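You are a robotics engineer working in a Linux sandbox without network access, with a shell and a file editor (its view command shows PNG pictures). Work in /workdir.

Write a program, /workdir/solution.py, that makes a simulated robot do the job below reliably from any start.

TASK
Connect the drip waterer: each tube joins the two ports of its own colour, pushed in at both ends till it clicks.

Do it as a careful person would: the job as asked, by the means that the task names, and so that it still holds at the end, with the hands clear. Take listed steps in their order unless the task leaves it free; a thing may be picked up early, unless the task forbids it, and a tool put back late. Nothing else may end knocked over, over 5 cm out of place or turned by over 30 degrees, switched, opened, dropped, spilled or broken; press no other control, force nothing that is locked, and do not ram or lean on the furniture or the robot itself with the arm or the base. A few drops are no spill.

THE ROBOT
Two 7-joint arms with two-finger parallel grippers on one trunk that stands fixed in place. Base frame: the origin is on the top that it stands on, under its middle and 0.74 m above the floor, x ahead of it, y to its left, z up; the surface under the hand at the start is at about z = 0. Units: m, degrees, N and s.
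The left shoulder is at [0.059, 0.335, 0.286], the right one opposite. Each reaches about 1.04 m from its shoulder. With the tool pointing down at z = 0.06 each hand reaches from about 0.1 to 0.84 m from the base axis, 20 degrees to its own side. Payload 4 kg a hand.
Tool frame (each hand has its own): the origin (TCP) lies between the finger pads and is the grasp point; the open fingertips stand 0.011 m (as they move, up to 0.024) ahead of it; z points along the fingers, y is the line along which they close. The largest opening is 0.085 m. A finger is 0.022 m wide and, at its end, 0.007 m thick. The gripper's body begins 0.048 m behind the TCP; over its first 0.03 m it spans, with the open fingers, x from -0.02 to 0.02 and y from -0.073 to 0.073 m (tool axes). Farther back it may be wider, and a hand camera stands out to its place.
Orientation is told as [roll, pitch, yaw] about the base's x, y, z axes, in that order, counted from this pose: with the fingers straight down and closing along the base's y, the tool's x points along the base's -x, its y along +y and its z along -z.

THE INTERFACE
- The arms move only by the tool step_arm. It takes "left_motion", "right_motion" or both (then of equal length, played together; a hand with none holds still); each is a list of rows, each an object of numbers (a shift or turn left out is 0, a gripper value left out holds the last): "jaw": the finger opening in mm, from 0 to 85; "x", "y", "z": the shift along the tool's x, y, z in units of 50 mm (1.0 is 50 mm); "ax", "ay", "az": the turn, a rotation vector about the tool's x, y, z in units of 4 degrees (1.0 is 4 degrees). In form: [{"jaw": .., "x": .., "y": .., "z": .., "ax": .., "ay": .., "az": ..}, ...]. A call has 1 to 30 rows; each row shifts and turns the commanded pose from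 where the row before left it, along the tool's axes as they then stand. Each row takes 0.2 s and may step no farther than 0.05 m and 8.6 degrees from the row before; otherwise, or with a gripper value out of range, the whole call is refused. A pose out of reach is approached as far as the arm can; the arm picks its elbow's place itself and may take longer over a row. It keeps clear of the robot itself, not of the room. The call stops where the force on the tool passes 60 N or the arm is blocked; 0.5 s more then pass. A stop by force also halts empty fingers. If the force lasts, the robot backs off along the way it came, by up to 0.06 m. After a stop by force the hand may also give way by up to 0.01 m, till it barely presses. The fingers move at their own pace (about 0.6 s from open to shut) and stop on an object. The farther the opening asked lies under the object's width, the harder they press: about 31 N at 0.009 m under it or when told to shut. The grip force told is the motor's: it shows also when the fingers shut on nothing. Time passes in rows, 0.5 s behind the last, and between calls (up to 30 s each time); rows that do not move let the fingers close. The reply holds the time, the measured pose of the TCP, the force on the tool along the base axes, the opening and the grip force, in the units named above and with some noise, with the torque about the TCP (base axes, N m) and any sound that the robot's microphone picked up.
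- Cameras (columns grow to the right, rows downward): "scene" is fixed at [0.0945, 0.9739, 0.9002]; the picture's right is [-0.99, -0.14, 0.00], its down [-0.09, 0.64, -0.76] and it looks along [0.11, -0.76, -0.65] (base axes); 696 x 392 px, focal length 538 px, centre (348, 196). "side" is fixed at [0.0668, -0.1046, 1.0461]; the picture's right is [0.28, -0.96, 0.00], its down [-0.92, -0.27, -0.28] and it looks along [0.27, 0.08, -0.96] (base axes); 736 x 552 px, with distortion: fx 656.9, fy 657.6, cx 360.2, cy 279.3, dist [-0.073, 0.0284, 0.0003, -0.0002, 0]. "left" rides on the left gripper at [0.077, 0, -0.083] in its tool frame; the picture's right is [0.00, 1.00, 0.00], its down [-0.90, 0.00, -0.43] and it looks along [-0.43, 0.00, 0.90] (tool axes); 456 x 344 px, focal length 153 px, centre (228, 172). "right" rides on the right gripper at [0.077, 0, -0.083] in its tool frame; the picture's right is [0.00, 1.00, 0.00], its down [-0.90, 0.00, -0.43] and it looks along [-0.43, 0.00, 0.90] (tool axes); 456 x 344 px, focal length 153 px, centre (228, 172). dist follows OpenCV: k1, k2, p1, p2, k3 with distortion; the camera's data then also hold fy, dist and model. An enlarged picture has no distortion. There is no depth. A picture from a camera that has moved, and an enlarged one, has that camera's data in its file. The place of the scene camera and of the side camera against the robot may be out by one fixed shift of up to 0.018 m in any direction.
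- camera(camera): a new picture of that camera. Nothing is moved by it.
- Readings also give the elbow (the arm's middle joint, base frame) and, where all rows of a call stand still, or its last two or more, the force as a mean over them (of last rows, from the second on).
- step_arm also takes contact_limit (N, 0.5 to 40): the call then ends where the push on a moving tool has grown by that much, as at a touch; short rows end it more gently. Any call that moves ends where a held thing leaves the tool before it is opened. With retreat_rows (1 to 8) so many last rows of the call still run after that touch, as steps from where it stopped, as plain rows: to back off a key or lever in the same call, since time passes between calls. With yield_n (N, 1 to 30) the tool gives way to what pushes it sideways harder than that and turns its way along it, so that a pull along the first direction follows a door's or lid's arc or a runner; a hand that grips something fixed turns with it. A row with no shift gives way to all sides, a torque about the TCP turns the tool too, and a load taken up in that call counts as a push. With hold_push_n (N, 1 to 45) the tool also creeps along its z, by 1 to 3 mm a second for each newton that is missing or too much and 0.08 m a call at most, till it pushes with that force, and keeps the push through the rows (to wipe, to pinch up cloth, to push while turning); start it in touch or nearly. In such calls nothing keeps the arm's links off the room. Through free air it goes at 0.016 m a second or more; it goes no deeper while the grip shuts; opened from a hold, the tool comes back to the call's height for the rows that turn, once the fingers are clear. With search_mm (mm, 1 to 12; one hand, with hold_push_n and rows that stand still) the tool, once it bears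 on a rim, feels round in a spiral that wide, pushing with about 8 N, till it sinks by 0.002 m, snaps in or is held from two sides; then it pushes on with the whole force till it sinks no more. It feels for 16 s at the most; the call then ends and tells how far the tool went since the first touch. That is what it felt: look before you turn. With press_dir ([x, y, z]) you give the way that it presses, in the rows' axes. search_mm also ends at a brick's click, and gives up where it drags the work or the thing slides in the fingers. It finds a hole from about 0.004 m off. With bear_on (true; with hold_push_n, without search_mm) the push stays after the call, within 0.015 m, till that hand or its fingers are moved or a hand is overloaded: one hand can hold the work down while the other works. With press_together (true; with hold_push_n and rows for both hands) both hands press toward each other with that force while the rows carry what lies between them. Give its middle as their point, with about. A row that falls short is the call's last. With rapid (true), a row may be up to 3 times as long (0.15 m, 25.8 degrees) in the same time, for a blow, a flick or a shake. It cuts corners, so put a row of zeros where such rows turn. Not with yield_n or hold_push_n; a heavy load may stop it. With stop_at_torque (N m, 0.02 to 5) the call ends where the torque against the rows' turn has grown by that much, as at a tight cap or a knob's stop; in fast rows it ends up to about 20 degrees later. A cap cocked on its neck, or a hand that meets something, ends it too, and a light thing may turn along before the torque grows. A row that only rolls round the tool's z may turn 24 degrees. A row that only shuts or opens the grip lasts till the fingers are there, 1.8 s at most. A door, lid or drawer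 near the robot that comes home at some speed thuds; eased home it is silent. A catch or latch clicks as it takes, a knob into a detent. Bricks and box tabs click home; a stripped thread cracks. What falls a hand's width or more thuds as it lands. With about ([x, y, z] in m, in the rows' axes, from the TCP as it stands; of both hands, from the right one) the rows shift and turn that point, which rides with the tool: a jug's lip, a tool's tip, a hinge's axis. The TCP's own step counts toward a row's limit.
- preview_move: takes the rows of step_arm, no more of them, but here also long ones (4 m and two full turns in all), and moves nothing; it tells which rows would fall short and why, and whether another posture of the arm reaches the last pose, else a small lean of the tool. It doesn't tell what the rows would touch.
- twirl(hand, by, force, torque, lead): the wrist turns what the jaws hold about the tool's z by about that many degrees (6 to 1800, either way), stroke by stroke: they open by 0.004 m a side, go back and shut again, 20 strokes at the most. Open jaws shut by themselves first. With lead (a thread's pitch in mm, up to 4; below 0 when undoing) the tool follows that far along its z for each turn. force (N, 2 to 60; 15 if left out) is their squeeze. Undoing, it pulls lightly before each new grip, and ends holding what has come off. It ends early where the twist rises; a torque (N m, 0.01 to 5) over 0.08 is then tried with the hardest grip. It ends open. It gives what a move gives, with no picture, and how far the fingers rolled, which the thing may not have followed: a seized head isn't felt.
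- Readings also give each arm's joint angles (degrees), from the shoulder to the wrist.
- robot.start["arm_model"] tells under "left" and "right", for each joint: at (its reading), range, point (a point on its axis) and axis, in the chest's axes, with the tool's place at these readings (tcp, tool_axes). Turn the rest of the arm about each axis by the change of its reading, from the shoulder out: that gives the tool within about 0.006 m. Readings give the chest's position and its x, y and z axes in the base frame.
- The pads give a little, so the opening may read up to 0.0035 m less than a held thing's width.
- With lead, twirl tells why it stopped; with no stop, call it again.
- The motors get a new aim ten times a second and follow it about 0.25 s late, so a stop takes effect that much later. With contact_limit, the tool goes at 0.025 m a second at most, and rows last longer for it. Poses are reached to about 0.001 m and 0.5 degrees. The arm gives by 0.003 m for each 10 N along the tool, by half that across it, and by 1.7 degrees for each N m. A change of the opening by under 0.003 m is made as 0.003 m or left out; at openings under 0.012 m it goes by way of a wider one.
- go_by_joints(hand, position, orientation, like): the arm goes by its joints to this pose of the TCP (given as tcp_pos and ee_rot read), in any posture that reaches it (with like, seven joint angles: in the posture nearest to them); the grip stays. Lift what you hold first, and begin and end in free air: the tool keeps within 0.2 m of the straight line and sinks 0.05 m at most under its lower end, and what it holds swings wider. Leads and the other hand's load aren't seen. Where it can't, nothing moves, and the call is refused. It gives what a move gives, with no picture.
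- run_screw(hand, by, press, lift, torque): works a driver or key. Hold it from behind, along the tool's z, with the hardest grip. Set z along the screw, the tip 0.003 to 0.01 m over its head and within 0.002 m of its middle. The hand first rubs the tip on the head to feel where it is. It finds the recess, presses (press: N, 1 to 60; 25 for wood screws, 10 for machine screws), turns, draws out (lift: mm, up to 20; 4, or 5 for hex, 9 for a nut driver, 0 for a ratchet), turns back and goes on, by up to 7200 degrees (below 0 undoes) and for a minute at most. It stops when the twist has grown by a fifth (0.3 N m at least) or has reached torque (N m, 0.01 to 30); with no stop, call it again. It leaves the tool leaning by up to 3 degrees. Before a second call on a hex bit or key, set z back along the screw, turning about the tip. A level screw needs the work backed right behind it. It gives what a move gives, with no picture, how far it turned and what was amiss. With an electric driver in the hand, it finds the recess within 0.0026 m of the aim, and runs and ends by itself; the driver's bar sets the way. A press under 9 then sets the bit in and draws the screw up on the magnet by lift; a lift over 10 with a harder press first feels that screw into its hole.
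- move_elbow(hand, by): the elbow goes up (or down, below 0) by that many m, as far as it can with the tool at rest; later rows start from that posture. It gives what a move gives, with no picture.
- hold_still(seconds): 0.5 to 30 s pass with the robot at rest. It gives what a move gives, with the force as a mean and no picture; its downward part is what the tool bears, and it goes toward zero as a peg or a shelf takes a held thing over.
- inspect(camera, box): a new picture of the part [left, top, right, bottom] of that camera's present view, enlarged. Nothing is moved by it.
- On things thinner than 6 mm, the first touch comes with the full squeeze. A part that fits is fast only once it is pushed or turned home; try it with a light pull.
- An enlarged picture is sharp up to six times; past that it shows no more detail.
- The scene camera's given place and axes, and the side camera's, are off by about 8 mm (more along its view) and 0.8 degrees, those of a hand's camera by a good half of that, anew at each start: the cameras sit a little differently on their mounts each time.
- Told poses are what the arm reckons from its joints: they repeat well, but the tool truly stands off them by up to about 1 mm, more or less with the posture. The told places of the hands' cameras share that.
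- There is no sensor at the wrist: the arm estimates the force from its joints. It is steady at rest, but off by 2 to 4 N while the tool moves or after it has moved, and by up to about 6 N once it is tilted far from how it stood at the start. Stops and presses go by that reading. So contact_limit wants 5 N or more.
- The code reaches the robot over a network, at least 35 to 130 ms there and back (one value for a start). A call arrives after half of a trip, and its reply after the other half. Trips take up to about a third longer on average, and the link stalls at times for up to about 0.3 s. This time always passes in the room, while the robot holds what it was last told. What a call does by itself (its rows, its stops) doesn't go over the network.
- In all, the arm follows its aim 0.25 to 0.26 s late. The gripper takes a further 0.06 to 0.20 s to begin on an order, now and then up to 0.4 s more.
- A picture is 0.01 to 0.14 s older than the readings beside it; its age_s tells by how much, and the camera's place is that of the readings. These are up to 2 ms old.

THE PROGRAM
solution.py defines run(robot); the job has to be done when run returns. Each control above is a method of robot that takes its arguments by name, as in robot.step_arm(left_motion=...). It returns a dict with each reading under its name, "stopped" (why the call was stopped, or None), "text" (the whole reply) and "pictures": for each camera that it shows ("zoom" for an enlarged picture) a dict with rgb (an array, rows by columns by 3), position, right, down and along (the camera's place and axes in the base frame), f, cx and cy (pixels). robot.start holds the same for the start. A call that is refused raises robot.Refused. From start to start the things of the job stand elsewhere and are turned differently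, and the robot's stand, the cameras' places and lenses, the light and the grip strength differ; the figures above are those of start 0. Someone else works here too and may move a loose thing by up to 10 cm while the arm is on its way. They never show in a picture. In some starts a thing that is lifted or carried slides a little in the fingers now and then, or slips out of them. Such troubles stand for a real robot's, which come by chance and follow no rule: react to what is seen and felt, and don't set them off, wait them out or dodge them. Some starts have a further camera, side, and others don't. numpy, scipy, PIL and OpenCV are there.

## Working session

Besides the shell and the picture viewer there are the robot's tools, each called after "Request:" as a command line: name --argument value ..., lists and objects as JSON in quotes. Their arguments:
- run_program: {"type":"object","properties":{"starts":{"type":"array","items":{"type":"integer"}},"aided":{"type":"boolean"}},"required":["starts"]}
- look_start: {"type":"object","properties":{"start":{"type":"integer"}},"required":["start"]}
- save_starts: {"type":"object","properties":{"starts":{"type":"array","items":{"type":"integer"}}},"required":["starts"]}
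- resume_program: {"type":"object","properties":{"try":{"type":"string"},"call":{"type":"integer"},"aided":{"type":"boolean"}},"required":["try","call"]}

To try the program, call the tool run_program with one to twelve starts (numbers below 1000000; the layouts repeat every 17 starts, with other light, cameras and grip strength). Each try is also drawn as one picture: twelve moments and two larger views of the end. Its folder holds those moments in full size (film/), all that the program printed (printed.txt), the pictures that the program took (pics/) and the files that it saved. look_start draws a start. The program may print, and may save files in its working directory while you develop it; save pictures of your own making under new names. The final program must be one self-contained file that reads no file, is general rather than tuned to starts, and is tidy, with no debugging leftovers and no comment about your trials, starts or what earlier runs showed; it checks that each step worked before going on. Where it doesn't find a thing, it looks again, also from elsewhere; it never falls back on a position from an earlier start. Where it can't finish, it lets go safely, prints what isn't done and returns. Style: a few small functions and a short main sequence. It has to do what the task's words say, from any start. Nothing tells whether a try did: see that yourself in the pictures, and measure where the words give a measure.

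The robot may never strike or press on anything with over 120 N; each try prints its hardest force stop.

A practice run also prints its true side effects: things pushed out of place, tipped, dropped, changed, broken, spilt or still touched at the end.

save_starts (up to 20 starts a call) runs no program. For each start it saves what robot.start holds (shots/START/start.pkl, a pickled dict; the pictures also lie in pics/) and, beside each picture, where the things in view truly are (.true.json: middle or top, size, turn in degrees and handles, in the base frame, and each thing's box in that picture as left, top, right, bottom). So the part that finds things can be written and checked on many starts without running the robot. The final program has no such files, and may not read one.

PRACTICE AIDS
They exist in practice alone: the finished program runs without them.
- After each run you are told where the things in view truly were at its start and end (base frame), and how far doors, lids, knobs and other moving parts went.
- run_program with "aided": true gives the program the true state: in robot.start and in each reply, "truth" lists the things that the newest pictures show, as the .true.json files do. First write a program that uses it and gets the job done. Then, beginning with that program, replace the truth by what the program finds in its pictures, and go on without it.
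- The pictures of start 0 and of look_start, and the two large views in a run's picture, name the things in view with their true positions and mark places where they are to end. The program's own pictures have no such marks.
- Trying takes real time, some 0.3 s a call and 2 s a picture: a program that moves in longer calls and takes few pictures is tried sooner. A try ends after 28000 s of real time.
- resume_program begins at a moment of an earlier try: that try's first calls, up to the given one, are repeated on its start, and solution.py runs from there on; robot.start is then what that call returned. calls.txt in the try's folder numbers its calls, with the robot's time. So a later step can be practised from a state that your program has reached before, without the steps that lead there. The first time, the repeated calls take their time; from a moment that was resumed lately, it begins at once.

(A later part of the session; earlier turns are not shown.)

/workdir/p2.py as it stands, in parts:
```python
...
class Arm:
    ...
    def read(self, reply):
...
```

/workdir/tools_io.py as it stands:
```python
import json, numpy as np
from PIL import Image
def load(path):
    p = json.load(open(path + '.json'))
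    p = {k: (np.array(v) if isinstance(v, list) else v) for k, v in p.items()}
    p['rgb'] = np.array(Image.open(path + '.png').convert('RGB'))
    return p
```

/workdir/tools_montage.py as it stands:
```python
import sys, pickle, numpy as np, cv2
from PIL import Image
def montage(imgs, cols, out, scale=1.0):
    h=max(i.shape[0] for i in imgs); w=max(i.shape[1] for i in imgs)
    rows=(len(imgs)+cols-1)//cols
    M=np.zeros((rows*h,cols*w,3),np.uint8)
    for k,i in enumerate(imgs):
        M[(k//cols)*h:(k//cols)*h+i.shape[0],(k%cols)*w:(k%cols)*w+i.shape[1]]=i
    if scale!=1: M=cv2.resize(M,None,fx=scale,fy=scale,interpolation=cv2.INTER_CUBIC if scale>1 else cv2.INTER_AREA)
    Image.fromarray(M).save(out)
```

```bash
cd /workdir && cat p1.py
```

```text
"""Connect the drip waterer: push both couplers of every tube into the two ports of its colour.

Lengths are in metres and angles in degrees. A lean is (yaw, tilt, roll) of a hand; a pose is (x, y, yaw).
"""
import copy
import itertools
from collections import Counter, namedtuple
from contextlib import contextmanager

import cv2
import numpy as np
from scipy import ndimage
from scipy.optimize import least_squares, minimize
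from scipy.spatial.transform import Rotation

UP = np.array([0.0, 0.0, 1.0])
FINGERS_DOWN = np.diag([-1.0, 1.0, -1.0])
# Hue and its spread for each tube, shortest first, so that later tubes lie round the earlier ones.
HUES = {"white": None, "yellow": (52, 15), "blue": (223, 16), "green": (131, 25), "red": (0, 12)}
PORT_HEIGHT, RING_OUTER, RING_INNER = 0.036, 0.0147, 0.0059
COUPLER_RADIUS, COUPLER_HALF, STEM_LENGTH, TUBE_RADIUS = 0.0075, 0.012, 0.011, 0.003
RIM_OFFSET, RIM_WIDTH, SOIL_HEIGHT = 0.076, 0.008, 0.0685

End = namedtuple("End", "colour centre yaw")
# How a coupler sits in the fingers: its middle in the tool's axes, and the tilt of the hand at which it is level.
Hold = namedtuple("Hold", "offset tilt")


class Setback(Exception):
    """A step did not work; the hand lets go and the job is looked over again."""


# ---------------------------------------------------------------- geometry

def heading(yaw):
    return np.array([np.cos(np.radians(yaw)), np.sin(np.radians(yaw)), 0.0])


def frame(yaw):
    """Rows: ahead, left and up for something that faces along yaw."""
    return np.array([heading(yaw), heading(yaw + 90), UP])


def attitude(yaw, tilt, roll):
    """Tool axes for a hand that faces along yaw, leans back by tilt and rolls about that heading."""
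    return Rotation.from_euler("yxz", [-tilt, roll, yaw], degrees=True).as_matrix() @ FINGERS_DOWN


def ramp(x, zero, one):
    return np.clip((x - zero) / (one - zero), 0, 1)


def lattice(*axes):
    return np.stack(np.meshgrid(*axes, indexing="ij"), -1).reshape(-1, len(axes))


def circles(yaw, radii, angles):
    """Points (angles by radii by 3) on upright circles that face along yaw; angle 0 is the top."""
    angles = np.radians(angles)[:, None]
    return (np.cos(angles) * UP - np.sin(angles) * heading(yaw + 90))[:, None] * np.asarray(radii)[:, None]


def barrel(*sections):
    """Corners of an eight-sided body along x, from its (x, half width) sections."""
    angles = np.radians(np.arange(22.5, 360, 45))
    return np.array([[x, r * 1.082 * np.cos(a), r * 1.082 * np.sin(a)] for x, r in sections for a in angles])


BODY = barrel((-0.012, 0.0065), (-0.011, 0.0075), (0.011, 0.0075), (0.012, 0.0065))
BOOT = barrel((-0.020, 0.0037), (-0.012, 0.0046))
STEM = barrel((0.012, 0.0028), (0.022, 0.0028), (0.023, 0.002))
TAIL = barrel((-0.040, 0.008), (-0.020, 0.0037))


def facet_edges():
    """The edges of a coupler that show from behind, and last three lines across its smooth top, as pairs of points."""
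    def rim(x, radius, first=-67.5, last=67.5):
        angles = np.radians(np.arange(first, last + 1, 45))
        return np.c_[np.full(len(angles), x), radius * np.sin(angles), radius * np.cos(angles)]

    rear, front = rim(-0.011, 0.0081), rim(0.011, 0.0081)
    flanks = [rim(-0.011, 0.0081, 112.5, 157.5), rim(-0.011, 0.0081, -157.5, -112.5)]
    boot = [rim(-0.02, 0.0039, -45, 45), rim(-0.02, 0.0039, 80, 125), rim(-0.02, 0.0039, -125, -80)]
    lines = [rear, front, (rear[1], front[1]), (rear[2], front[2]), *flanks, rim(-0.012, 0.007), *boot, rim(-0.008, 0.0081)]
    return np.array([pair for line in lines for pair in zip(line, line[1:])])


EDGES = facet_edges()


class Station:
    """A thing with ports. Its pose is that of the middle of the face that bears them, looking into it."""

    def __init__(self, name, ports, blocks, least_tilt=10, fixed=False):
        self.name, self.ports, self.least_tilt, self.fixed = name, ports, least_tilt, fixed
        self.blocks = [((near, -half, 0), (far, half, top)) for near, far, half, top in blocks]
        self.joined, self.failures = set(), Counter()
        self.pose = self.home = None
        self.handled = False

    def open_ports(self):
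        return [colour for colour in self.ports if colour not in self.joined]

    def update(self, pose, colours):
        """Take over a newly seen pose if the station has moved; home is where it stood before the robot moved it."""
        moved = np.inf if self.pose is None else max(np.linalg.norm(self.port(c, pose) - self.port(c)) for c in colours)
        if moved > 0.025 and not self.handled:
            self.home = pose
        if not self.fixed and (moved > 0.004 or abs(pose[2] - self.pose[2]) > 1.5):
            log("  ", self.name, "at", pose, "was", self.pose, "" if self.handled or moved < 0.015 or moved > 1 else "SOMEONE")  #D
            self.pose = pose
        self.handled = False

    def at(self, local, pose=None):
        """Points given in this station's own axes, as places in the room."""
        x, y, yaw = self.pose if pose is None else pose
        return np.asarray(local) @ frame(yaw) + [x, y, 0]

    def port(self, colour, pose=None):
        return self.at([0, self.ports[colour], PORT_HEIGHT], pose)

    def boxes(self):
        plugs = [((-0.032, self.ports[c] - COUPLER_RADIUS, PORT_HEIGHT - COUPLER_RADIUS),
                  (0, self.ports[c] + COUPLER_RADIUS, PORT_HEIGHT + COUPLER_RADIUS)) for c in self.joined]
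        return np.array(self.blocks + plugs)

    def gap(self, points, pose=None):
        """The least distance from these points to the station; below zero where one is inside."""
        x, y, yaw = self.pose if pose is None else pose
        local = ((points - [x, y, 0]) @ frame(yaw).T)[:, None]
        boxes = self.boxes()
        beyond = np.maximum(boxes[:, 0] - local, local - boxes[:, 1])
        return (np.linalg.norm(np.maximum(beyond, 0), axis=-1) + np.minimum(beyond.max(-1), 0)).min()


def make_stations():
    """The kit: where each port sits to the left of its face's middle, and blocks (near, far, half width, top)."""
    planter = [(0, 0.13, 0.08, 0.075), (0.03, 0.13, 0.08, 0.155)]
    return [Station("pump", {"white": 0.08, "blue": 0.04, "red": 0.0, "green": -0.04, "yellow": -0.08},
                    [(0, 0.075, 0.104, 0.072)], fixed=True),
            Station("canister", {"white": 0.0}, [(0, 0.23, 0.055, 0.128), (0.01, 0.21, 0.025, 0.166)], least_tilt=25),
            Station("left planter", {"red": 0.04, "blue": -0.04}, planter),
            Station("right planter", {"yellow": 0.04, "green": -0.04}, planter)]


# ---------------------------------------------------------------- seeing

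def values_at(image, pixels):
    """An image's values between its pixels; zero outside it."""
    flat = np.resize((pixels - 0.5).astype(np.float32), (pixels.size // 2048 + 1, 1024, 2))
    values = cv2.remap(np.asarray(image, np.float32), flat, None, cv2.INTER_LINEAR)
    return values.reshape(-1, *image.shape[2:])[:pixels.size // 2].reshape(pixels.shape[:-1] + image.shape[2:])


def white_balance(rgb):
    """The gains that undo a hand camera's dimness and colour cast, judged by the bluish black gripper in its picture."""
    pixels = rgb[len(rgb) * 3 // 4:].reshape(-1, 3).astype(np.float32)
    dark = pixels[np.argsort(pixels.sum(1))][len(pixels) // 7:len(pixels) * 3 // 7]
    gains = np.float32([1.015, 1.0, 1.1]) / (dark.mean(0) + 0.1)
    return gains / gains.min() * np.float32(np.clip(90 / (np.median(rgb[:len(rgb) // 2]) + 1), 1, 3))


class View:
    """A hand camera's picture, with its pose corrected for how the camera sits on its mount."""

    def __init__(self, picture, mount):
        self.picture, self.rgb, self.tints = picture, picture["rgb"], {}
        told = np.column_stack([picture["right"], picture["down"], picture["along"]])
        self.origin = picture["position"] + told @ mount[:3]
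        self.axes = (Rotation.from_matrix(told) * Rotation.from_rotvec(mount[3:])).as_matrix()
        self.f, self.centre = picture["f"], np.array([picture["cx"], picture["cy"]])

    def project(self, points):
        local = (points - self.origin) @ self.axes
        return self.centre + self.f * local[..., :2] / np.maximum(local[..., 2:], 1e-3)

    def onto(self, pixels, point, normal):
        """Where the rays through these pixels meet a plane."""
        flat = (pixels - self.centre) / self.f
        rays = np.concatenate([flat, np.ones_like(flat[..., :1])], -1) @ self.axes.T
        return self.origin + rays * ((point - self.origin) @ normal / (rays @ normal))[..., None]

    def sample(self, image, points):
        """Values of an image of this view at points in the room."""
        return values_at(image, self.project(points))

    def tint(self, colour):
        """How much each pixel looks like this colour, from 0 to 1."""
        if not self.tints:
            smooth = cv2.GaussianBlur(np.minimum(self.rgb / 255, 1), (0, 0), 0.7)
            hue, saturation, value = cv2.split(cv2.cvtColor(smooth, cv2.COLOR_RGB2HSV))
            for name, band in HUES.items():
                if band is None:
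                    self.tints[name] = ramp(saturation, 0.28, 0.18) * ramp(value, 0.25, 0.40)
                else:
                    off = np.abs((hue - band[0] + 180) % 360 - 180)
                    self.tints[name] = ramp(off, band[1] + 3, band[1] - 3) * ramp(saturation, 0.25, 0.42) * ramp(value, 0.06, 0.12)
        return self.tints[colour]

    def blank(self, station):
        """Take a station out of the tints, so that it is not mistaken for anything else."""
        for (low, high), colour in itertools.product(station.boxes(), HUES):
            corners = self.project(station.at(lattice(*zip(low - 0.002, high + 0.002))))
            cv2.fillConvexPoly(self.tint(colour), cv2.convexHull(corners.astype(np.int32)), 0)

    def mended(self):
        """A copy in which each tint is filled in where another tube lies across it."""
        view, disc = copy.copy(self), cv2.getStructuringElement(cv2.MORPH_ELLIPSE, (15, 15))
        coloured = cv2.dilate(tube_map(self, HUES), np.ones((3, 3)))
        view.tints = {c: np.minimum(cv2.morphologyEx(tube_map(self, [c]), cv2.MORPH_CLOSE, disc), coloured) for c in HUES}
        return view


def spot_rings(view, colour):
    """The centres of what may be open ports of this colour in a picture, the likeliest first."""
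    tint = view.tint(colour)
    places = lattice(np.arange(0.3, 0.72, 0.002), np.arange(-0.48, 0.48, 0.002), [PORT_HEIGHT])
    places = places[(view.sample(tint, places[:, None] + [0.01 * UP, -0.01 * UP]) > 0.3).all(1)]
    places = places[view.sample(view.rgb, places).max(1) < 0.8 * view.sample(view.rgb, places + 0.01 * UP).max(1)]
    if len(places) == 0:
        return []
    scores = np.zeros(len(places))
    for yaw in range(-30, 31, 10):
        points = places[:, None, None] + circles(yaw, [0.002, 0.0085, 0.012, 0.019], np.arange(0, 360, 30))
        rgb, coloured = view.sample(view.rgb, points), view.sample(tint, points)
        paint = np.median(rgb[:, :, 1:3], (1, 2), keepdims=True) + 1
        alike = (coloured * ramp(np.linalg.norm(rgb - paint, axis=-1) / np.linalg.norm(paint, axis=-1), 0.35, 0.15)).mean(1)
        scores = np.maximum(scores, coloured[..., 1:3].mean((1, 2)) * (1 - alike[:, 0]) * (1 - alike[:, 3]))
    found = []
    while scores.max() > 0.55 and len(found) < 4:
        found.append(places[scores.argmax()])
        scores[np.linalg.norm(places - found[-1], axis=1) < 0.02] = 0
    return found


def ring_edges(view, centre, yaw):
    """Pixels on the outer and inner rim of a port's ring, and the radius that each should have."""
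    angles = np.arange(0, 360, 7.5)
    paint = np.median(view.sample(view.rgb, centre + circles(yaw, [0.009, 0.011], angles)), (0, 1))
    pixels, radii = [], []
    for radius, span in ((RING_OUTER, 0.0035), (RING_INNER, -0.002)):
        points = centre + circles(yaw, radius + np.linspace(-span, span, 41), angles)
        change = np.linalg.norm(view.sample(view.rgb, points) - paint, axis=-1)
        slope = ndimage.gaussian_filter1d(change, 2.5, axis=1, order=1)
        k = slope.argmax(1)
        sound = (k > 2) & (k < 38) & (change[:, 0] < 0.3 * np.linalg.norm(paint)) & (slope.max(1) > 0.8)
        pixels.append(view.project(points[np.arange(len(k)), k])[sound])
        radii.append(np.full(sound.sum(), radius))
    return np.concatenate(pixels), np.concatenate(radii)


def ring_misfit(view, edges, centre, yaw):
    """How far, in millimetres, each of these edge pixels lies off its rim."""
    return (np.linalg.norm(view.onto(edges[0], centre, heading(yaw)) - centre, axis=1) - edges[1]) * 1000


def fit_rings(view, station, pose, centres):
    """A station's pose from the rims of its rings, given roughly as {colour: centre}, and the share of rim that fits.

    Blur makes a ring look narrower, so the radius of each rim is left a little free.
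    """
    def misfit(x):
        rims = [ring_misfit(view, e, station.port(c, x[:3]), x[2]) - np.where(e[1] == RING_OUTER, x[3], x[4]) for c, e in edges.items()]
        return np.r_[np.concatenate(rims), x[3:] / 2]

    for _ in range(4):
        edges = {colour: ring_edges(view, centre, pose[2]) for colour, centre in centres.items()}
        if sum(len(radii) for _, radii in edges.values()) < 20:
            return pose, 0.0
        fit = least_squares(misfit, np.r_[pose, 0, 0], loss="soft_l1", f_scale=0.3, x_scale=[0.001, 0.001, 1, 1, 1])
        pose, centres = fit.x[:3], {colour: station.port(colour, fit.x[:3]) for colour in centres}
    return pose, (np.abs(fit.fun[:-2]) < 1.0).sum() / (96 * len(centres))


def locate(view, station):
    """The pose of a station from its open ports in a picture, and the colours of the ports seen.

    A lone ring says little about the turn, so the turn last known is tried first and is favoured.
    """
    def fellows(pose):
        return {colour: centre for colour, centre in rings if np.linalg.norm(centre - station.port(colour, pose)) < 0.007}

    rings = [(colour, centre) for colour in station.open_ports() for centre in spot_rings(view, colour)
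             if station.pose is None or np.linalg.norm(centre - station.port(colour)) < (0.005 if station.fixed else 0.15)]
    best, known = (0.0, None, {}), 0 if station.pose is None else station.pose[2]
    for guess, (colour, centre) in itertools.product((known, -25, 25), rings):
        yaws = sorted(range(-44, 45, 2), key=lambda yaw: abs(yaw - guess))
        poses = [np.r_[(centre - station.ports[colour] * heading(yaw + 90))[:2], yaw] for yaw in yaws]
        pose = max(poses, key=lambda pose: len(fellows(pose)))
        centres = fellows(pose)
        if len(centres) >= len(best[2]) and (guess == known or len(centres) == 1):
            pose, share = fit_rings(view, station, pose, centres)
            merit = share * len(centres) + 0.15 * (guess == known)
            if share > 0.4 and abs(pose[2]) < 60 and merit > best[0]:
                best = (merit, pose, centres)
    return best[1], list(best[2])


def plug_cover(view, station, colour):
    """How much of the place just before a port shows its colour: near 1 with a coupler in it, near 0 without."""
    patch = lattice(-np.arange(0.012, 0.031, 0.002), np.arange(-0.006, 0.0061, 0.002), [0]) @ frame(station.pose[2])
    return view.sample(view.tint(colour), station.port(colour) + patch).mean()


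def shows_open(view, station, colour):
    return (plug_cover(view, station, colour) < 0.35
            and any(np.linalg.norm(centre - station.port(colour)) < 0.025 for centre in spot_rings(view, colour)))


def sharp_rings(view, pump):
    """The rims of those open rings of the pump that show clearly in a view, as (colour, edges)."""
    for colour in pump.open_ports():
        for centre in [c for c in spot_rings(view, colour) if np.linalg.norm(c - pump.port(colour)) < 0.03][:1]:
            for _ in range(3):
                edges = ring_edges(view, centre, pump.pose[2])
                centre = least_squares(lambda c: np.r_[ring_misfit(view, edges, c, pump.pose[2]), c - centre], centre,
                                       loss="soft_l1", f_scale=0.3, x_scale=0.001).x
            if len(edges[1]) > 50:
                yield colour, edges


def fit_mount(views, pump, fingers):
    """How a camera sits on its mount, and the pump's pose, from views of its open ports taken from several sides.

    fingers is a view of the hand's own fingers, with the point between their tips.
    """
    def misfit(x):
        mount, pose, slack = x[:6], x[6:9], x[9:].reshape(-1, 3)
        moved = [View(view.picture, mount) for view in views]
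        rims = np.concatenate([ring_misfit(moved[k], edges, pump.port(c, pose) + slack[k], pose[2]) for k, c, edges in sightings])
        aside = View(fingers[0].picture, mount).project(fingers[1]) @ [1, -slant] - top
        return np.r_[rims / (1 + (rims / 0.6) ** 2) ** 0.25, aside * 3, mount[:3] * 200, mount[3:] * 100, slack.ravel() * 2000]

    top, slant = mirror_line(*fingers)
    sightings = [(k, colour, edges) for k, view in enumerate(views) for colour, edges in sharp_rings(view, pump)]
    if len({k for k, _, _ in sightings}) < 4:
        raise Setback("the pump's rings were not seen from enough sides")
    scale = np.r_[[0.001] * 3, [0.005] * 3, 0.001, 0.001, 1, [0.001] * 3 * len(views)]
    x = least_squares(misfit, np.r_[np.zeros(6), pump.pose, np.zeros(3 * len(views))], x_scale=scale, xtol=1e-4, ftol=1e-4).x
    log("   mount", x[:9], len(sightings), np.abs(x[9:]).max())  #D
    return x[:6], x[6:9]


def mirror_line(view, middle):
    """The line of a picture in which the fingers, with this point between them, are mirror images: (column at the top, slant)."""
    column, row = np.round(view.project(middle)).astype(int)
    grey = cv2.GaussianBlur(view.rgb.mean(2), (0, 0), 1.2)
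    slope, rows = np.clip(np.gradient(grey, axis=1), -4, 4), np.arange(row - 20, min(row + 120, len(grey)))[:, None]

    def likeness(line):
        middles = (line[0] + line[1] * rows).astype(int)
        left, right = (slope[rows, np.clip(middles + side * np.arange(45, 110), 0, slope.shape[1] - 1)] for side in (-1, 1))
        return -(left * right).sum()

    lines = lattice(column + np.arange(-90, 91), np.arange(-0.2, 0.201, 0.02))
    return max(((through - slant * row, slant) for through, slant in lines), key=likeness)


def coupler_match(view, colour, centre, yaw):
    """How well a coupler at this place explains the picture: (outline, dark stem), each from 0 to 1."""
    shapes = [view.project(centre + part @ frame(yaw)) - 0.5 for part in (BODY, BOOT, STEM, TAIL)]
    halo = int(0.003 * view.f / max((centre - view.origin) @ view.axes[:, 2], 0.05)) + 1
    low = np.floor(np.vstack(shapes[:3]).min(0)).astype(int) - halo - 1
    high = np.ceil(np.vstack(shapes[:3]).max(0)).astype(int) + halo + 2
    if low.min() < 0 or high[0] > view.rgb.shape[1] or high[1] > view.rgb.shape[0]:
        return 0.0, 0.0
    window = np.s_[low[1]:high[1], low[0]:high[0]]
    tint, grey = view.tint(colour)[window], view.rgb[window].max(2)
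    scale = max(1, 160 // max(tint.shape))
    masks = []
    for shape in shapes:
        mask = np.zeros((tint.shape[0] * scale, tint.shape[1] * scale), np.uint8)
        corners = np.round(((shape - low + 0.5) * scale - 0.5) * 16).astype(np.int32)
        cv2.fillConvexPoly(mask, cv2.convexHull(corners), 255, cv2.LINE_AA, 4)
        masks.append(cv2.resize(mask, tint.shape[::-1], interpolation=cv2.INTER_AREA) / np.float32(255))
    solid = np.maximum(masks[0], masks[1])
    around = np.clip(cv2.dilate(solid, np.ones((2 * halo + 1,) * 2)) - np.maximum(solid, masks[3]), 0, 1)
    stem = np.clip(masks[2] - solid, 0, 1)
    dark = (1 - tint) * ramp(grey / ((grey * solid).sum() / solid.sum() + 1), 0.75, 0.45)
    return (tint * solid).sum() / (solid.sum() + (tint * around).sum()), (dark * stem).sum() / (stem.sum() + 1)


def fit_coupler(view, colour, near):
    """The coupler that lies on the table near a point, and how well it matches."""
    def match(x):
        centre = np.array([x[0], x[1], COUPLER_RADIUS])
        return np.dot(coupler_match(view, colour, centre, x[2]), [0.9, 0.1])

    def polish(yaw):
        start = np.array([near[0], near[1], yaw])
        options = {"initial_simplex": np.vstack([start, start + np.diag([0.002, 0.002, 8])]), "fatol": 2e-4, "xatol": 9}
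        x = minimize(lambda x: -match(x), start, method="Nelder-Mead", options=options).x
        return End(colour, np.array([x[0], x[1], COUPLER_RADIUS]), (x[2] + 180) % 360 - 180), match(x)

    def tube_behind(end):
        tint, line = view.tint(colour), np.linspace(0.022, 0.036, 8)[:, None] * heading(end.yaw)
        return (view.sample(tint, end.centre - 0.002 * UP - line) - view.sample(tint, end.centre + line)).mean()

    yaw = max(range(0, 360, 15), key=lambda yaw: match([near[0], near[1], yaw]))
    return max(polish(yaw), polish(yaw + 180), key=lambda fit: fit[1] + 0.2 * tube_behind(fit[0]))


def spot_couplers(view, colour):
    """What may be couplers of this colour on the table in a picture, as (end, match), the surest first."""
    xs, ys = np.arange(0.09, 0.62, 0.001), np.arange(-0.46, 0.46, 0.001)
    places = lattice(xs, ys, [COUPLER_RADIUS]).reshape(len(xs), len(ys), 3)
    depth = ndimage.distance_transform_edt(ndimage.binary_closing(view.sample(view.tint(colour), places) > 0.5))
    labels, _ = ndimage.label(depth > 5.5)
    found = []
    for k, box in enumerate(ndimage.find_objects(labels), 1):
        core = labels[box] == k
        if depth[box][core].max() < 17 and max(core.shape) < 90:
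            found.append(fit_coupler(view, colour, np.average(places[box][core], 0, (depth[box][core] - 5.5) ** 3)))
    return sorted(found, key=lambda fit: -fit[1])


def trace(view, end, count=27):
    """Follow a tube back from its coupler, also under other tubes: yields (point, yaw toward the coupler) at every centimetre."""
    tint, yaw = cv2.GaussianBlur(view.tint(end.colour), (0, 0), 1.5), end.yaw
    point = end.centre * [1, 1, 0] + TUBE_RADIUS * UP - 0.025 * heading(yaw)
    for _ in range(count):
        yield point, yaw
        for spread, reach in (45, np.arange(0.004, 0.025, 0.002)), (25, np.arange(0.025, 0.06, 0.002)):
            yaws = yaw + np.arange(-spread, spread + 1, 5)
            cover = view.sample(tint, point - np.array([heading(a) for a in yaws])[:, None] * reach[:, None]).mean(1)
            if cover.max() > 0.25:
                break
        else:
            return
        yaw = yaws[cover.argmax()]
        point = point - 0.01 * heading(yaw)


def far_end(view, end):
    """Roughly where the other end of a coupler's tube is, for when that is hidden; None if the tube can't be followed."""
    seen_at = view.onto(view.project(end.centre), COUPLER_RADIUS * UP, UP)
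    way = list(trace(view, end._replace(centre=seen_at), 60))
    if len(way) < 12:
        return None
    point, yaw = way[-3]
    return End(end.colour, (point - 0.004 * heading(yaw)) * [1, 1, 0] + COUPLER_RADIUS * UP, yaw % 360 - 180)


def centre_on_tube(view, colour, point, yaw):
    """The point on the middle line of a tube that runs along yaw near this point."""
    points = point + lattice([-0.004, 0, 0.004], np.arange(-0.012, 0.0121, 0.0005), [0]) @ frame(yaw)
    tint = view.sample(view.tint(colour), points) > 0.5
    if not 18 < tint.sum() < 60:
        raise Setback("the tube does not lie as it seemed to")
    return points[tint].mean(0)


def tube_map(view, colours):
    """Where tubes of these colours lie in a picture, without the fringes that blur makes."""
    tints = [view.tint(colour) for colour in colours] or [view.tint("white") * 0]
    return cv2.morphologyEx(np.max(tints, 0), cv2.MORPH_OPEN, np.ones((3, 3)))


def crosses(view, tubes, start, stop, height=2 * TUBE_RADIUS):
    """Whether a straight line at this height over the table meets one of these tubes."""
    points = np.linspace(start, stop, int(np.linalg.norm(stop - start) / 0.0015) + 2) * [1, 1, 0] + height * UP
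    return (view.sample(tubes, points) > 0.5).sum() >= 2


def crowded(view, others, centre, yaw, radius, jaw):
    """Whether another tube lies where the fingers would come down beside this point."""
    reach = np.arange(radius + 0.002, jaw / 2000 + 0.0085, 0.001)
    prints = lattice(np.arange(-0.014, 0.0141, 0.001), np.r_[-reach, reach], [0]) @ frame(yaw)
    return (view.sample(others, centre * [1, 1, 0] + 0.004 * UP + prints) > 0.5).sum() > 20


def edge_match(view, image, centres, axes, gap):
    """How well the edges of a coupler, at each of these places, lie on steps in an image."""
    corners = view.project(centres[:, None, None] + np.einsum("nij,ekj->neki", axes, EDGES))
    along = corners[:, :, 1:] - corners[:, :, :1]
    across = along[..., ::-1] * [gap, -gap] / np.linalg.norm(along, axis=-1, keepdims=True)
    pixels = corners[:, :, :1] + along * np.linspace(0.15, 0.85, 6)[:, None]
    steps = np.tanh(np.linalg.norm(values_at(image, pixels + across) - values_at(image, pixels - across), axis=-1) / 0.2).mean(2)
    return (steps[:, :-3].sum(1) - steps[:, -3:].sum(1)) / (len(EDGES) - 3)


def sight_hold(view, place, tool, hold):
    """How a coupler now sits in the fingers of a tool at this place, and how well that matches; hold is how it last sat."""
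    centre, axes = place + tool @ hold.offset, tool @ attitude(0, hold.tilt, 0).T
    ray = (centre - view.origin) / np.linalg.norm(centre - view.origin)
    shifts = np.array([np.cross(ray, axes[:, 1]), ray, axes[:, 1]]) / 1000
    coarse, fine = (cv2.GaussianBlur(np.log(view.rgb + 20), (0, 0), blur) for blur in (1.5, 1.0))

    def match(x, image, gap):
        turned = axes @ Rotation.from_euler("xy", x[:, 3:], degrees=True).as_matrix()
        return edge_match(view, image, centre + x[:, :3] @ shifts, turned, gap) - 0.002 * x[:, 1] ** 2

    def polish(x):
        options = {"initial_simplex": np.vstack([x, x + np.diag([0.3, 1.5, 0.3, 4, 2])]), "xatol": 0.1, "fatol": 1e-4}
        fit = minimize(lambda x: -match(x[None], fine, 1.5)[0], x, method="Nelder-Mead", options=options)
        return -fit.fun - 0.06 * (max(abs(fit.x[0]) / 2, abs(fit.x[4]) / 4) > 1), fit.x

    seeds = []
    for pitch in np.arange(-24, np.degrees(np.arccos(ray @ axes[:, 0])) - 12, 2):
        grid = lattice(np.arange(-9, 9.1, 0.4), [-3, 0, 3], [-0.8, 0, 0.8], np.arange(-20, 21, 8), [pitch])
        scores = match(grid, coarse, 2.5)
        seeds.append((scores.max() + (pitch == 0), grid[scores.argmax()]))
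    score, x = max((polish(x) for _, x in sorted(seeds, key=lambda seed: -seed[0])[:6]), key=lambda fit: fit[0])
    log("   hold", np.round(x, 1), round(score, 2))  #D
    return Hold(hold.offset + tool.T @ (x[:3] @ shifts), hold.tilt + x[4]), score


def sight_socket(view, colour, port, yaw, roll):
    """Where a port's socket is, seen through the gap between the fingers; None if it is not near that place."""
    shifts = lattice([0], np.arange(-0.009, 0.0091, 0.00025), np.arange(-0.006, 0.0061, 0.00025)) @ frame(yaw)
    around, top = np.arange(0, 360, 15), roll + np.arange(-24, 25, 6)
    pairs = np.vstack([circles(yaw, [RING_INNER - 0.0005, RING_INNER + 0.0005], around), circles(yaw, [0.0028, 0.0037], around),
                       circles(yaw, [RING_OUTER - 0.0005, RING_OUTER + 0.0005], top)])
    rgb = view.sample(view.rgb, port + shifts[:, None, None] + pairs)
    scores = np.tanh(np.linalg.norm(rgb[:, :, 0] - rgb[:, :, 1], axis=-1) / 40).mean(1)
    socket = port + shifts[scores.argmax()]
    painted = view.sample(view.tint(colour), socket + circles(yaw, [0.008, 0.010, 0.012], top)).mean()
    log("   socket", frame(yaw) @ (socket - port) * 1000, round(scores.max(), 2), round(painted, 2))  #D
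    return view.onto(view.project(socket), port, UP) if scores.max() > 0.45 and painted > 0.3 else None
```

```bash
cd /workdir && ls runs | tail -8; cat tmp/probe_low.py; cat t_pics.py; cat mont.py; ls runs/$(ls runs | tail -1); ls runs/$(ls runs | tail -1)/film
```

```text
054_start257
054_start267
054_start271
054_start274
054_start288
055_start267
056_start267
057_start267

def run(robot):
    robot.start["pictures"] = {"right": robot.camera(camera="right")["pictures"]["right"]}
    arm = Arm(robot, "right")
    r = robot.start["right_ee_rot"]
    arm.lean = np.array([r[2], -r[1], 0.0])
    def tell(tag): arm.rest(0.5); print(tag, arm.place, np.round(arm.lean), arm.force, arm.opening)
    tell("start")
    z0 = arm.place[2]
    lean = [-110.1, 10, 0]
    place = np.array([0.3955, -0.2417, 0.0265])
    print(arm.glide(arm.place * [1, 1, 0] + HEIGHT * UP, contact_limit=15)["stopped"]); tell("up")
    arm.fly(np.r_[place[:2], HEIGHT], lean, 0.1); tell("over")
    robot.camera(camera="right")
    print(arm.glide(place, lean, contact_limit=8)["stopped"]); tell("down")
    arm.jaw(22); tell("open")
    robot.camera(camera="right")
    arm.glide(arm.place - 0.02 * arm.axes[:, 2]); tell("back")
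    arm.glide(arm.place + 0.045 * UP); tell("rise")
    robot.camera(camera="right")
    arm.fly(arm.place * [1, 1, 0] + TRAVEL_HEIGHT * UP, arm.lean); tell("clear")
# list zoom pictures taken low, with camera height: t_pics.py run
import sys,glob,json
for f in sorted(glob.glob(f'runs/{sys.argv[1]}/pics/*_zoom.json'),key=lambda f:int(f.split('/')[-1].split('_')[0])):
    j=json.load(open(f)); n=int(f.split('/')[-1].split('_')[0])
    if j['position'][2]<0.3 and int(sys.argv[2])<=n<=int(sys.argv[3]): print(n,'(%.2f %.2f %.2f)'%tuple(j['position']),end='  ')
import sys, glob
from tools_montage import *
d, cols, scale = sys.argv[1], int(sys.argv[2]), float(sys.argv[3])
L=[]
for n in sys.argv[4:]:
    f=[g for g in sorted(glob.glob(f'{d}/pics/{int(n):03d}_*.png'))][0]
    i=np.array(Image.open(f).convert('RGB')); cv2.putText(i,n,(5,20),0,0.6,(255,255,0),2); L.append(i)
montage(L,cols,'tmp/a.png',scale)
calls.txt
film
film.png
pics
printed.txt
solution.py
00_0s.png
01_37s.png
02_65s.png
03_100s.png
04_148s.png
05_190s.png
06_270s.png
07_336s.png
08_467s.png
09_648s.png
10_719s.png
11_809s.png
```

```bash
cd /workdir && cat runs/057_start267/printed.txt; ls runs/057_start267/pics | tail -8; tail -25 runs/057_start267/calls.txt | cut -c1-200
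```

```text
start [ 0.4075 -0.2143  0.0268] [-80.  10.   0.] [ 1.4  2.1 -0.4] 0.0048
None
up [ 0.4072 -0.2144  0.0641] [-80.  10.   0.] [ 1.9 -0.1  0.3] 0.0048
over [ 0.3953 -0.2416  0.065 ] [-110.   10.    0.] [ 1.  -1.   0.8] 0.0048
None
down [ 0.3955 -0.2418  0.027 ] [-110.   10.    0.] [1.3 0.3 0.5] 0.0048
open [ 0.3956 -0.2418  0.027 ] [-110.   10.    0.] [0.8 0.5 0.3] 0.0212
back [ 0.3964 -0.2389  0.0463] [-110.   10.    0.] [1. 0. 0.] 0.0216
rise [ 0.398  -0.238   0.0914] [-110.   10.    0.] [ 5.9  2.1 -1.5] 0.0216
     > None pop [ 0.3976 -0.2383  0.2102] [-0.8 -0.4 -0.5] 808.0
clear [ 0.3979 -0.2382  0.2098] [-110.   10.    0.] [-0.8 -0.4 -0.5] 0.0216
641_right.json
641_right.png
647_right.json
647_right.png
653_right.json
653_right.png
658_right.json
658_right.png
583 781.2 s step_arm
584 784.1 s step_arm
585 785.2 s hold_still
586 787.0 s step_arm
587 788.0 s hold_still
588 789.3 s step_arm
589 789.4 s camera
590 790.5 s hold_still
591 792.5 s step_arm
592 793.6 s hold_still
593 795.5 s go_by_joints
594 796.6 s hold_still
595 796.6 s camera
596 798.7 s step_arm
597 799.8 s hold_still
598 801.1 s step_arm
599 802.2 s hold_still
600 802.2 s camera
601 803.0 s step_arm
602 804.0 s hold_still
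603 805.2 s step_arm
604 806.2 s hold_still
605 806.3 s camera
606 808.0 s go_by_joints
607 809.1 s hold_still
```

View /workdir/runs/057_start267/film.png

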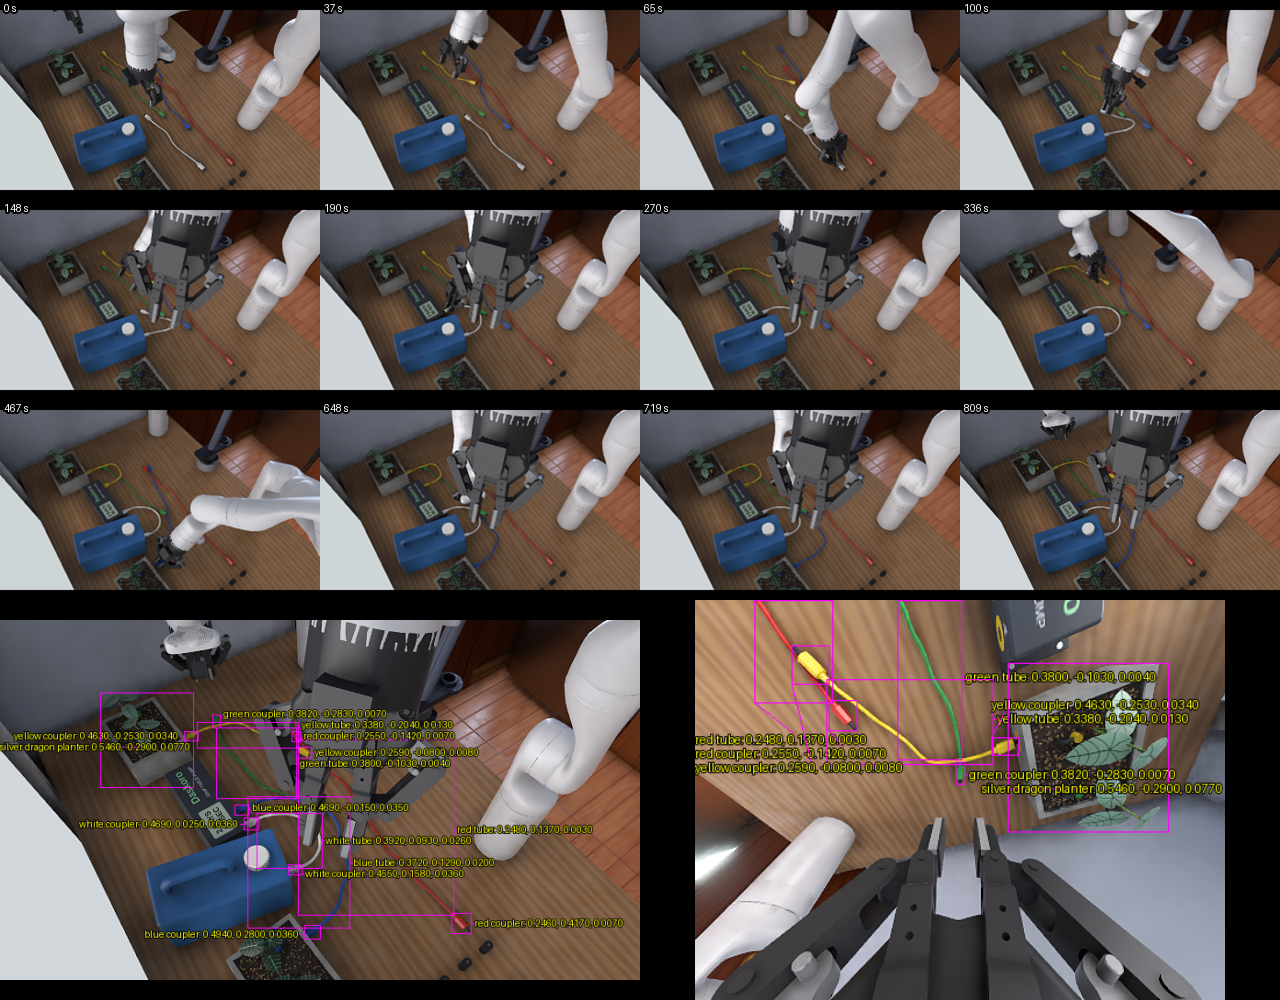

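```bash
cd /workdir && python mont.py runs/057_start267 2 1.5 641 647 653 658
```

```text
(no output)
```

View /workdir/tmp/a.png

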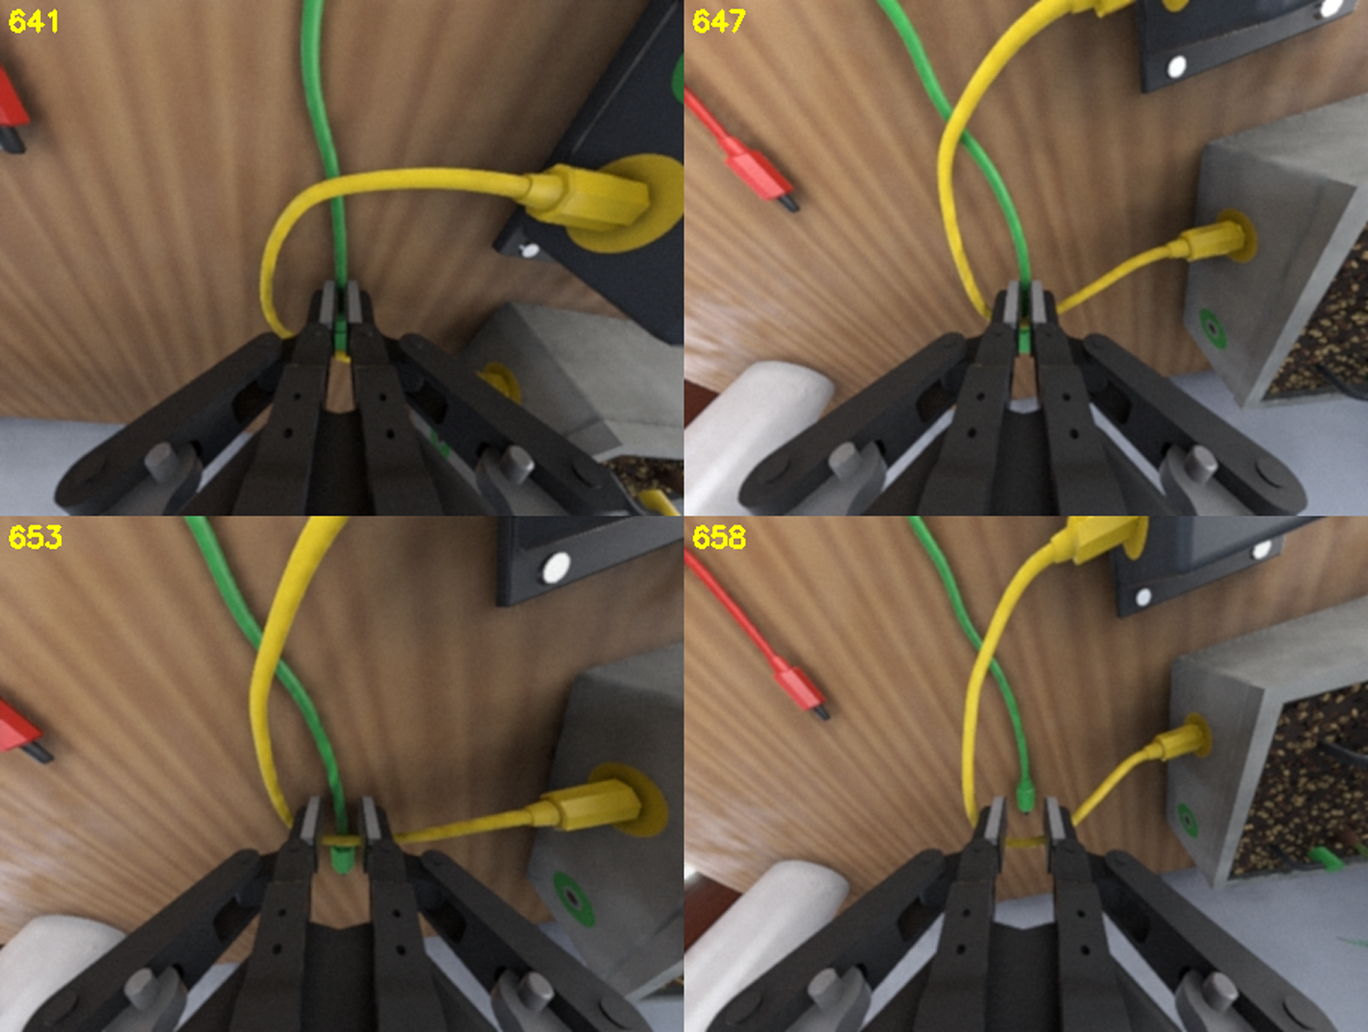

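```bash
cd /workdir && python - <<'E'
import glob,re,os
rows=[]
for d in sorted(glob.glob('runs/0[345]*_start*')):
    n=int(d.split('/')[1][:3]); s=int(d.split('start')[1])
    if n<38: continue
    t=open(d+'/printed.txt').read()
    L=t.splitlines()
    for i,l in enumerate(L):
        if l.strip().startswith('shift') or ' shift ' in l[:20]:
            prev=L[i-1].strip() if 'rest at' in L[i-1] else ''
            rows.append((s%17,n,s,l.strip()[:110],prev[:40]))
for r in sorted(rows):
    if re.search(r'\b13 0',r[3]): print(*r)
print(len(rows))
import collections
print(sorted(collections.Counter(r[0] for r in rows).items()))
E
```

```text
2 52 138 shift blue [ 0.4034 -0.1604] -85 right [ 0.3795 -0.0277] [-75.   0.   0.] 13 0 rest at [ 0.32 -0.1 ] -85
2 52 138 shift green [ 0.4302 -0.0249] 78 right [ 0.4231 -0.0693] [-97. -10.   0.] 13 0 rest at [ 0.3  -0.14] 138
2 52 138 shift white [0.3676 0.2377] 82 left [0.3634 0.203 ] [87.  0.  0.] 13 0 rest at [0.38 0.18] 82
7 39 126 shift red [0.1441 0.3142] 97 right [0.1632 0.2111] [-253.   10.    0.] 13 0 rest at [0.24 0.26] 97 0.23
7 39 126 shift yellow [ 0.388  -0.3678] -90 right [ 0.3883 -0.1065] [-85.  10.   0.] 13 0 rest at [ 0.32 -0.18] -90 0.25
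8 42 161 shift white [ 0.4405 -0.0407] -48 left [ 0.408  -0.0098] [-38.   0.   0.] 13 0 rest at [0.38 0.02] -48
11 48 164 shift blue [ 0.4028 -0.1549] -80 right [ 0.3927 -0.1009] [-75.  10.   0.] 13 0 rest at [ 0.34 -0.1 ] -80
11 52 164 shift blue [ 0.4033 -0.154 ] -81 right [ 0.3935 -0.0999] [-76.   0.   0.] 13 0 rest at [ 0.34 -0.1 ] -81
12 39 131 shift green [ 0.4182 -0.2569] -75 left [ 0.4089 -0.2232] [105.   0.   0.] 13 0 rest at [ 0.36 -0.26] -135 0.48
12 39 131 shift green [0.3862 0.0738] 105 left [ 0.3995 -0.1696] [75.  0.  0.] 13 0 rest at [ 0.38 -0.06] 105 0.17
12 39 131 shift yellow [ 0.3709 -0.3768] -79 left [ 0.3602 -0.3228] [101.   0.   0.] 13 0 rest at [ 0.34 -0.28] -79 0.17
12 42 165 shift blue [ 0.2477 -0.1166] -106 left [0.2805 0.004 ] [74.  0.  0.] 13 0 rest at [ 0.32 -0.1 ] -106
12 42 165 shift green [ 0.4192 -0.2533] -74 left [ 0.4097 -0.2196] [106.   0.   0.] 13 0 rest at [ 0.4  -0.28] -104
12 42 165 shift green [0.3514 0.0792] 104 left [ 0.3761 -0.0125] [104.   0.   0.] 13 0 rest at [ 0.34 -0.04] 104
12 47 165 shift blue [ 0.2471 -0.1178] -107 right [ 0.2787 -0.0074] [-107.    0.    0.] 13 0 rest at [ 0.32 -0.08] -107
12 48 182 shift blue [ 0.2461 -0.1174] -106 left [0.279 0.003] [74.  0.  0.] 13 0 rest at [ 0.32 -0.1 ] -106
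12 48 182 shift green [ 0.3996 -0.2819] -108 right [ 0.4105 -0.2487] [-108.    0.    0.] 13 0 rest at [ 0.4  -0.24] -108
12 48 182 shift green [ 0.417  -0.2524] -76 right [ 0.4083 -0.2185] [-76.  10.   0.] 13 0 rest at [ 0.4  -0.28] -106
12 52 165 shift blue [ 0.2464 -0.1179] -108 left [0.2844 0.0115] [77.  0.  0.] 13 0 rest at [ 0.32 -0.1 ] -108
12 52 165 shift green [ 0.4167 -0.2419] -76 right [ 0.4093 -0.2077] [-81.   0.   0.] 13 0 rest at [ 0.4  -0.28] -106
15 48 168 shift blue [ 0.2876 -0.1389] -110 right [0.3422 0.0165] [-105.    0.    0.] 13 0 rest at [ 0.26 -0.06] -110
15 48 168 shift green [ 0.4392 -0.0346] 40 right [ 0.4142 -0.0588] [-125.  -10.    0.] 13 0 rest at [ 0.4  -0.06] 40
83
[(0, 1), (2, 7), (3, 2), (4, 7), (5, 3), (7, 3), (8, 4), (9, 3), (10, 4), (11, 8), (12, 30), (14, 2), (15, 5), (16, 4)]
```

```bash
cd /workdir && ls runs | grep -E '^0(3[8-9]|4|5)' | awk -F_start '{printf "%s:%s(%d) ", $1,$2,$2%17}' | fold -w 200; echo; cat tools_run.py | head -50; ls t_*.py
```

```text
038:135(16) 039:126(7) 039:131(12) 039:133(14) 039:135(16) 040:139(3) 040:140(4) 040:141(5) 040:142(6) 040:143(7) 040:144(8) 040:145(9) 040:146(10) 040:147(11) 040:148(12) 040:152(16) 040:155(2) 041:1
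49(13) 041:150(14) 041:151(15) 041:153(0) 041:154(1) 041:160(7) 041:161(8) 041:165(12) 041:169(16) 041:172(2) 041:186(16) 041:189(2) 042:142(6) 042:153(0) 042:161(8) 042:165(12) 042:169(16) 043:165(12
) 044:161(8) 045:165(12) 046:165(12) 047:165(12) 048:156(3) 048:157(4) 048:158(5) 048:159(6) 048:162(9) 048:163(10) 048:164(11) 048:166(13) 048:167(14) 048:168(15) 048:170(0) 048:182(12) 049:157(4) 05
0:157(4) 051:164(11) 052:108(6) 052:118(16) 052:135(16) 052:138(2) 052:142(6) 052:157(4) 052:158(5) 052:159(6) 052:162(9) 052:164(11) 052:165(12) 052:169(16) 053:171(1) 053:173(3) 053:174(4) 053:175(5
) 053:176(6) 053:177(7) 053:178(8) 053:179(9) 053:180(10) 053:181(11) 053:183(13) 053:199(12) 054:184(14) 054:185(15) 054:187(0) 054:191(4) 054:194(7) 054:196(9) 054:198(11) 054:257(2) 054:267(12) 054
:271(16) 054:274(2) 054:288(16) 055:267(12) 056:267(12) 057:267(12) 
import sys,re,glob,json
exec(open('/workdir/solution.py').read())
from tools_io import load
def tiles(run):
    F=[f[:-5] for f in sorted(glob.glob(run+'/pics/*_zoom.json'),key=lambda f:int(f.split('/')[-1].split('_')[0]))]
    J=[json.load(open(f+'.json')) for f in F]
    K=[f for f,j in zip(F,J) if j['position'][2]>0.4]
    return [K[i:i+6] for i in range(0,len(K),6)]
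def mounts(run):
    return [np.array(m.split()[:6],float) for m in re.findall(r'mount \[(.*?)\]',open(run+'/printed.txt').read())]
def gains(run,hand):
    f=glob.glob(run+'/pics/000_%s.png'%['left','right'][hand])
    return white_balance(load(f[0][:-4])['rgb']) if f else np.ones(3,np.float32)
def pano(run,k,hand=0):
    whole, f, centre = np.zeros((688, 1368, 3), np.uint8), 459.0, np.array([684.0, 516.0])
    for n in tiles(run)[k]:
        tile=load(n); scale=f/tile['f']; shift = centre - 0.5 - scale * (np.array([tile["cx"], tile["cy"]]) - 0.5)
        cv2.warpAffine(tile["rgb"], np.c_[np.eye(2) * scale, shift], whole.shape[1::-1], whole, borderMode=cv2.BORDER_TRANSPARENT)
    M=mounts(run)
    whole=whole.astype(np.float32)*gains(run,hand)
    return View({**tile, "rgb": whole, "f": f, "cx": centre[0], "cy": centre[1]}, M[min(hand,len(M)-1)] if M else np.zeros(6))
def top(view,res=0.0015,z=0.005):
    g=lattice(np.arange(0.68,0.08,-res),np.arange(0.48,-0.48,-res),[z]); n=len(np.arange(0.68,0.08,-res))
    return view.sample(view.rgb,g).reshape(n,-1,3).clip(0,255).astype(np.uint8)
if __name__=='__main__':
    run=sys.argv[1]; T=tiles(run); ks=[int(k) for k in sys.argv[3:]] or range(len(T)); cols=int(sys.argv[2]); L=[]
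    for k in ks:
        im=top(pano(run,k),0.96*cols/1280).copy(); im=(255*(im/255)**0.75).astype(np.uint8); cv2.putText(im,f"{k%len(T)}:{T[k][0].split('/')[-1][:-5]}",(3,16),0,0.5,(255,255,0),1); L.append(im)
    while len(L)%cols: L.append(L[0]*0)
    cv2.imwrite('/workdir/tmp/a.png',np.vstack([np.hstack(L[i:i+cols]) for i in range(0,len(L),cols)])[...,::-1])
t_16.py
t_a.py
t_again.py
t_cal.py
t_cal2.py
t_calls.py
t_cast.py
t_click.py
t_col.py
t_cont.py
t_corner.py
t_crowd.py
t_dim.py
t_ends.py
t_flip.py
t_hold.py
t_hold2.py
t_hop.py
t_jump.py
t_lay.py
t_leaf.py
t_lint.py
t_lone.py
t_lone2.py
t_map.py
t_mend.py
t_mirror.py
t_mis.py
t_open.py
t_pano.py
t_pics.py
t_pl.py
t_plan.py
t_push.py
t_reach.py
t_relay.py
t_rim.py
t_ring.py
t_state.py
t_stress.py
t_sur.py
t_svc.py
t_top.py
t_veil.py
t_wb.py
t_yaw.py
```

```bash
cd /workdir && python tools_run.py runs/054_start267 3; grep -v '^ *$' runs/054_start267/printed.txt | cut -c1-150
```

```text
Setback: the coupler does not sit well in the fingers
Setback: the fingers met something on their way down
Setback: the fingers shut to 0.0 mm
The yellow tube has come out of the right planter.
Setback: the coupler does not lie as it seemed to
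Setback: the coupler does not lie as it seemed to
Setback: the coupler does not sit well in the fingers
Every tube has clicked home at both ends.
```

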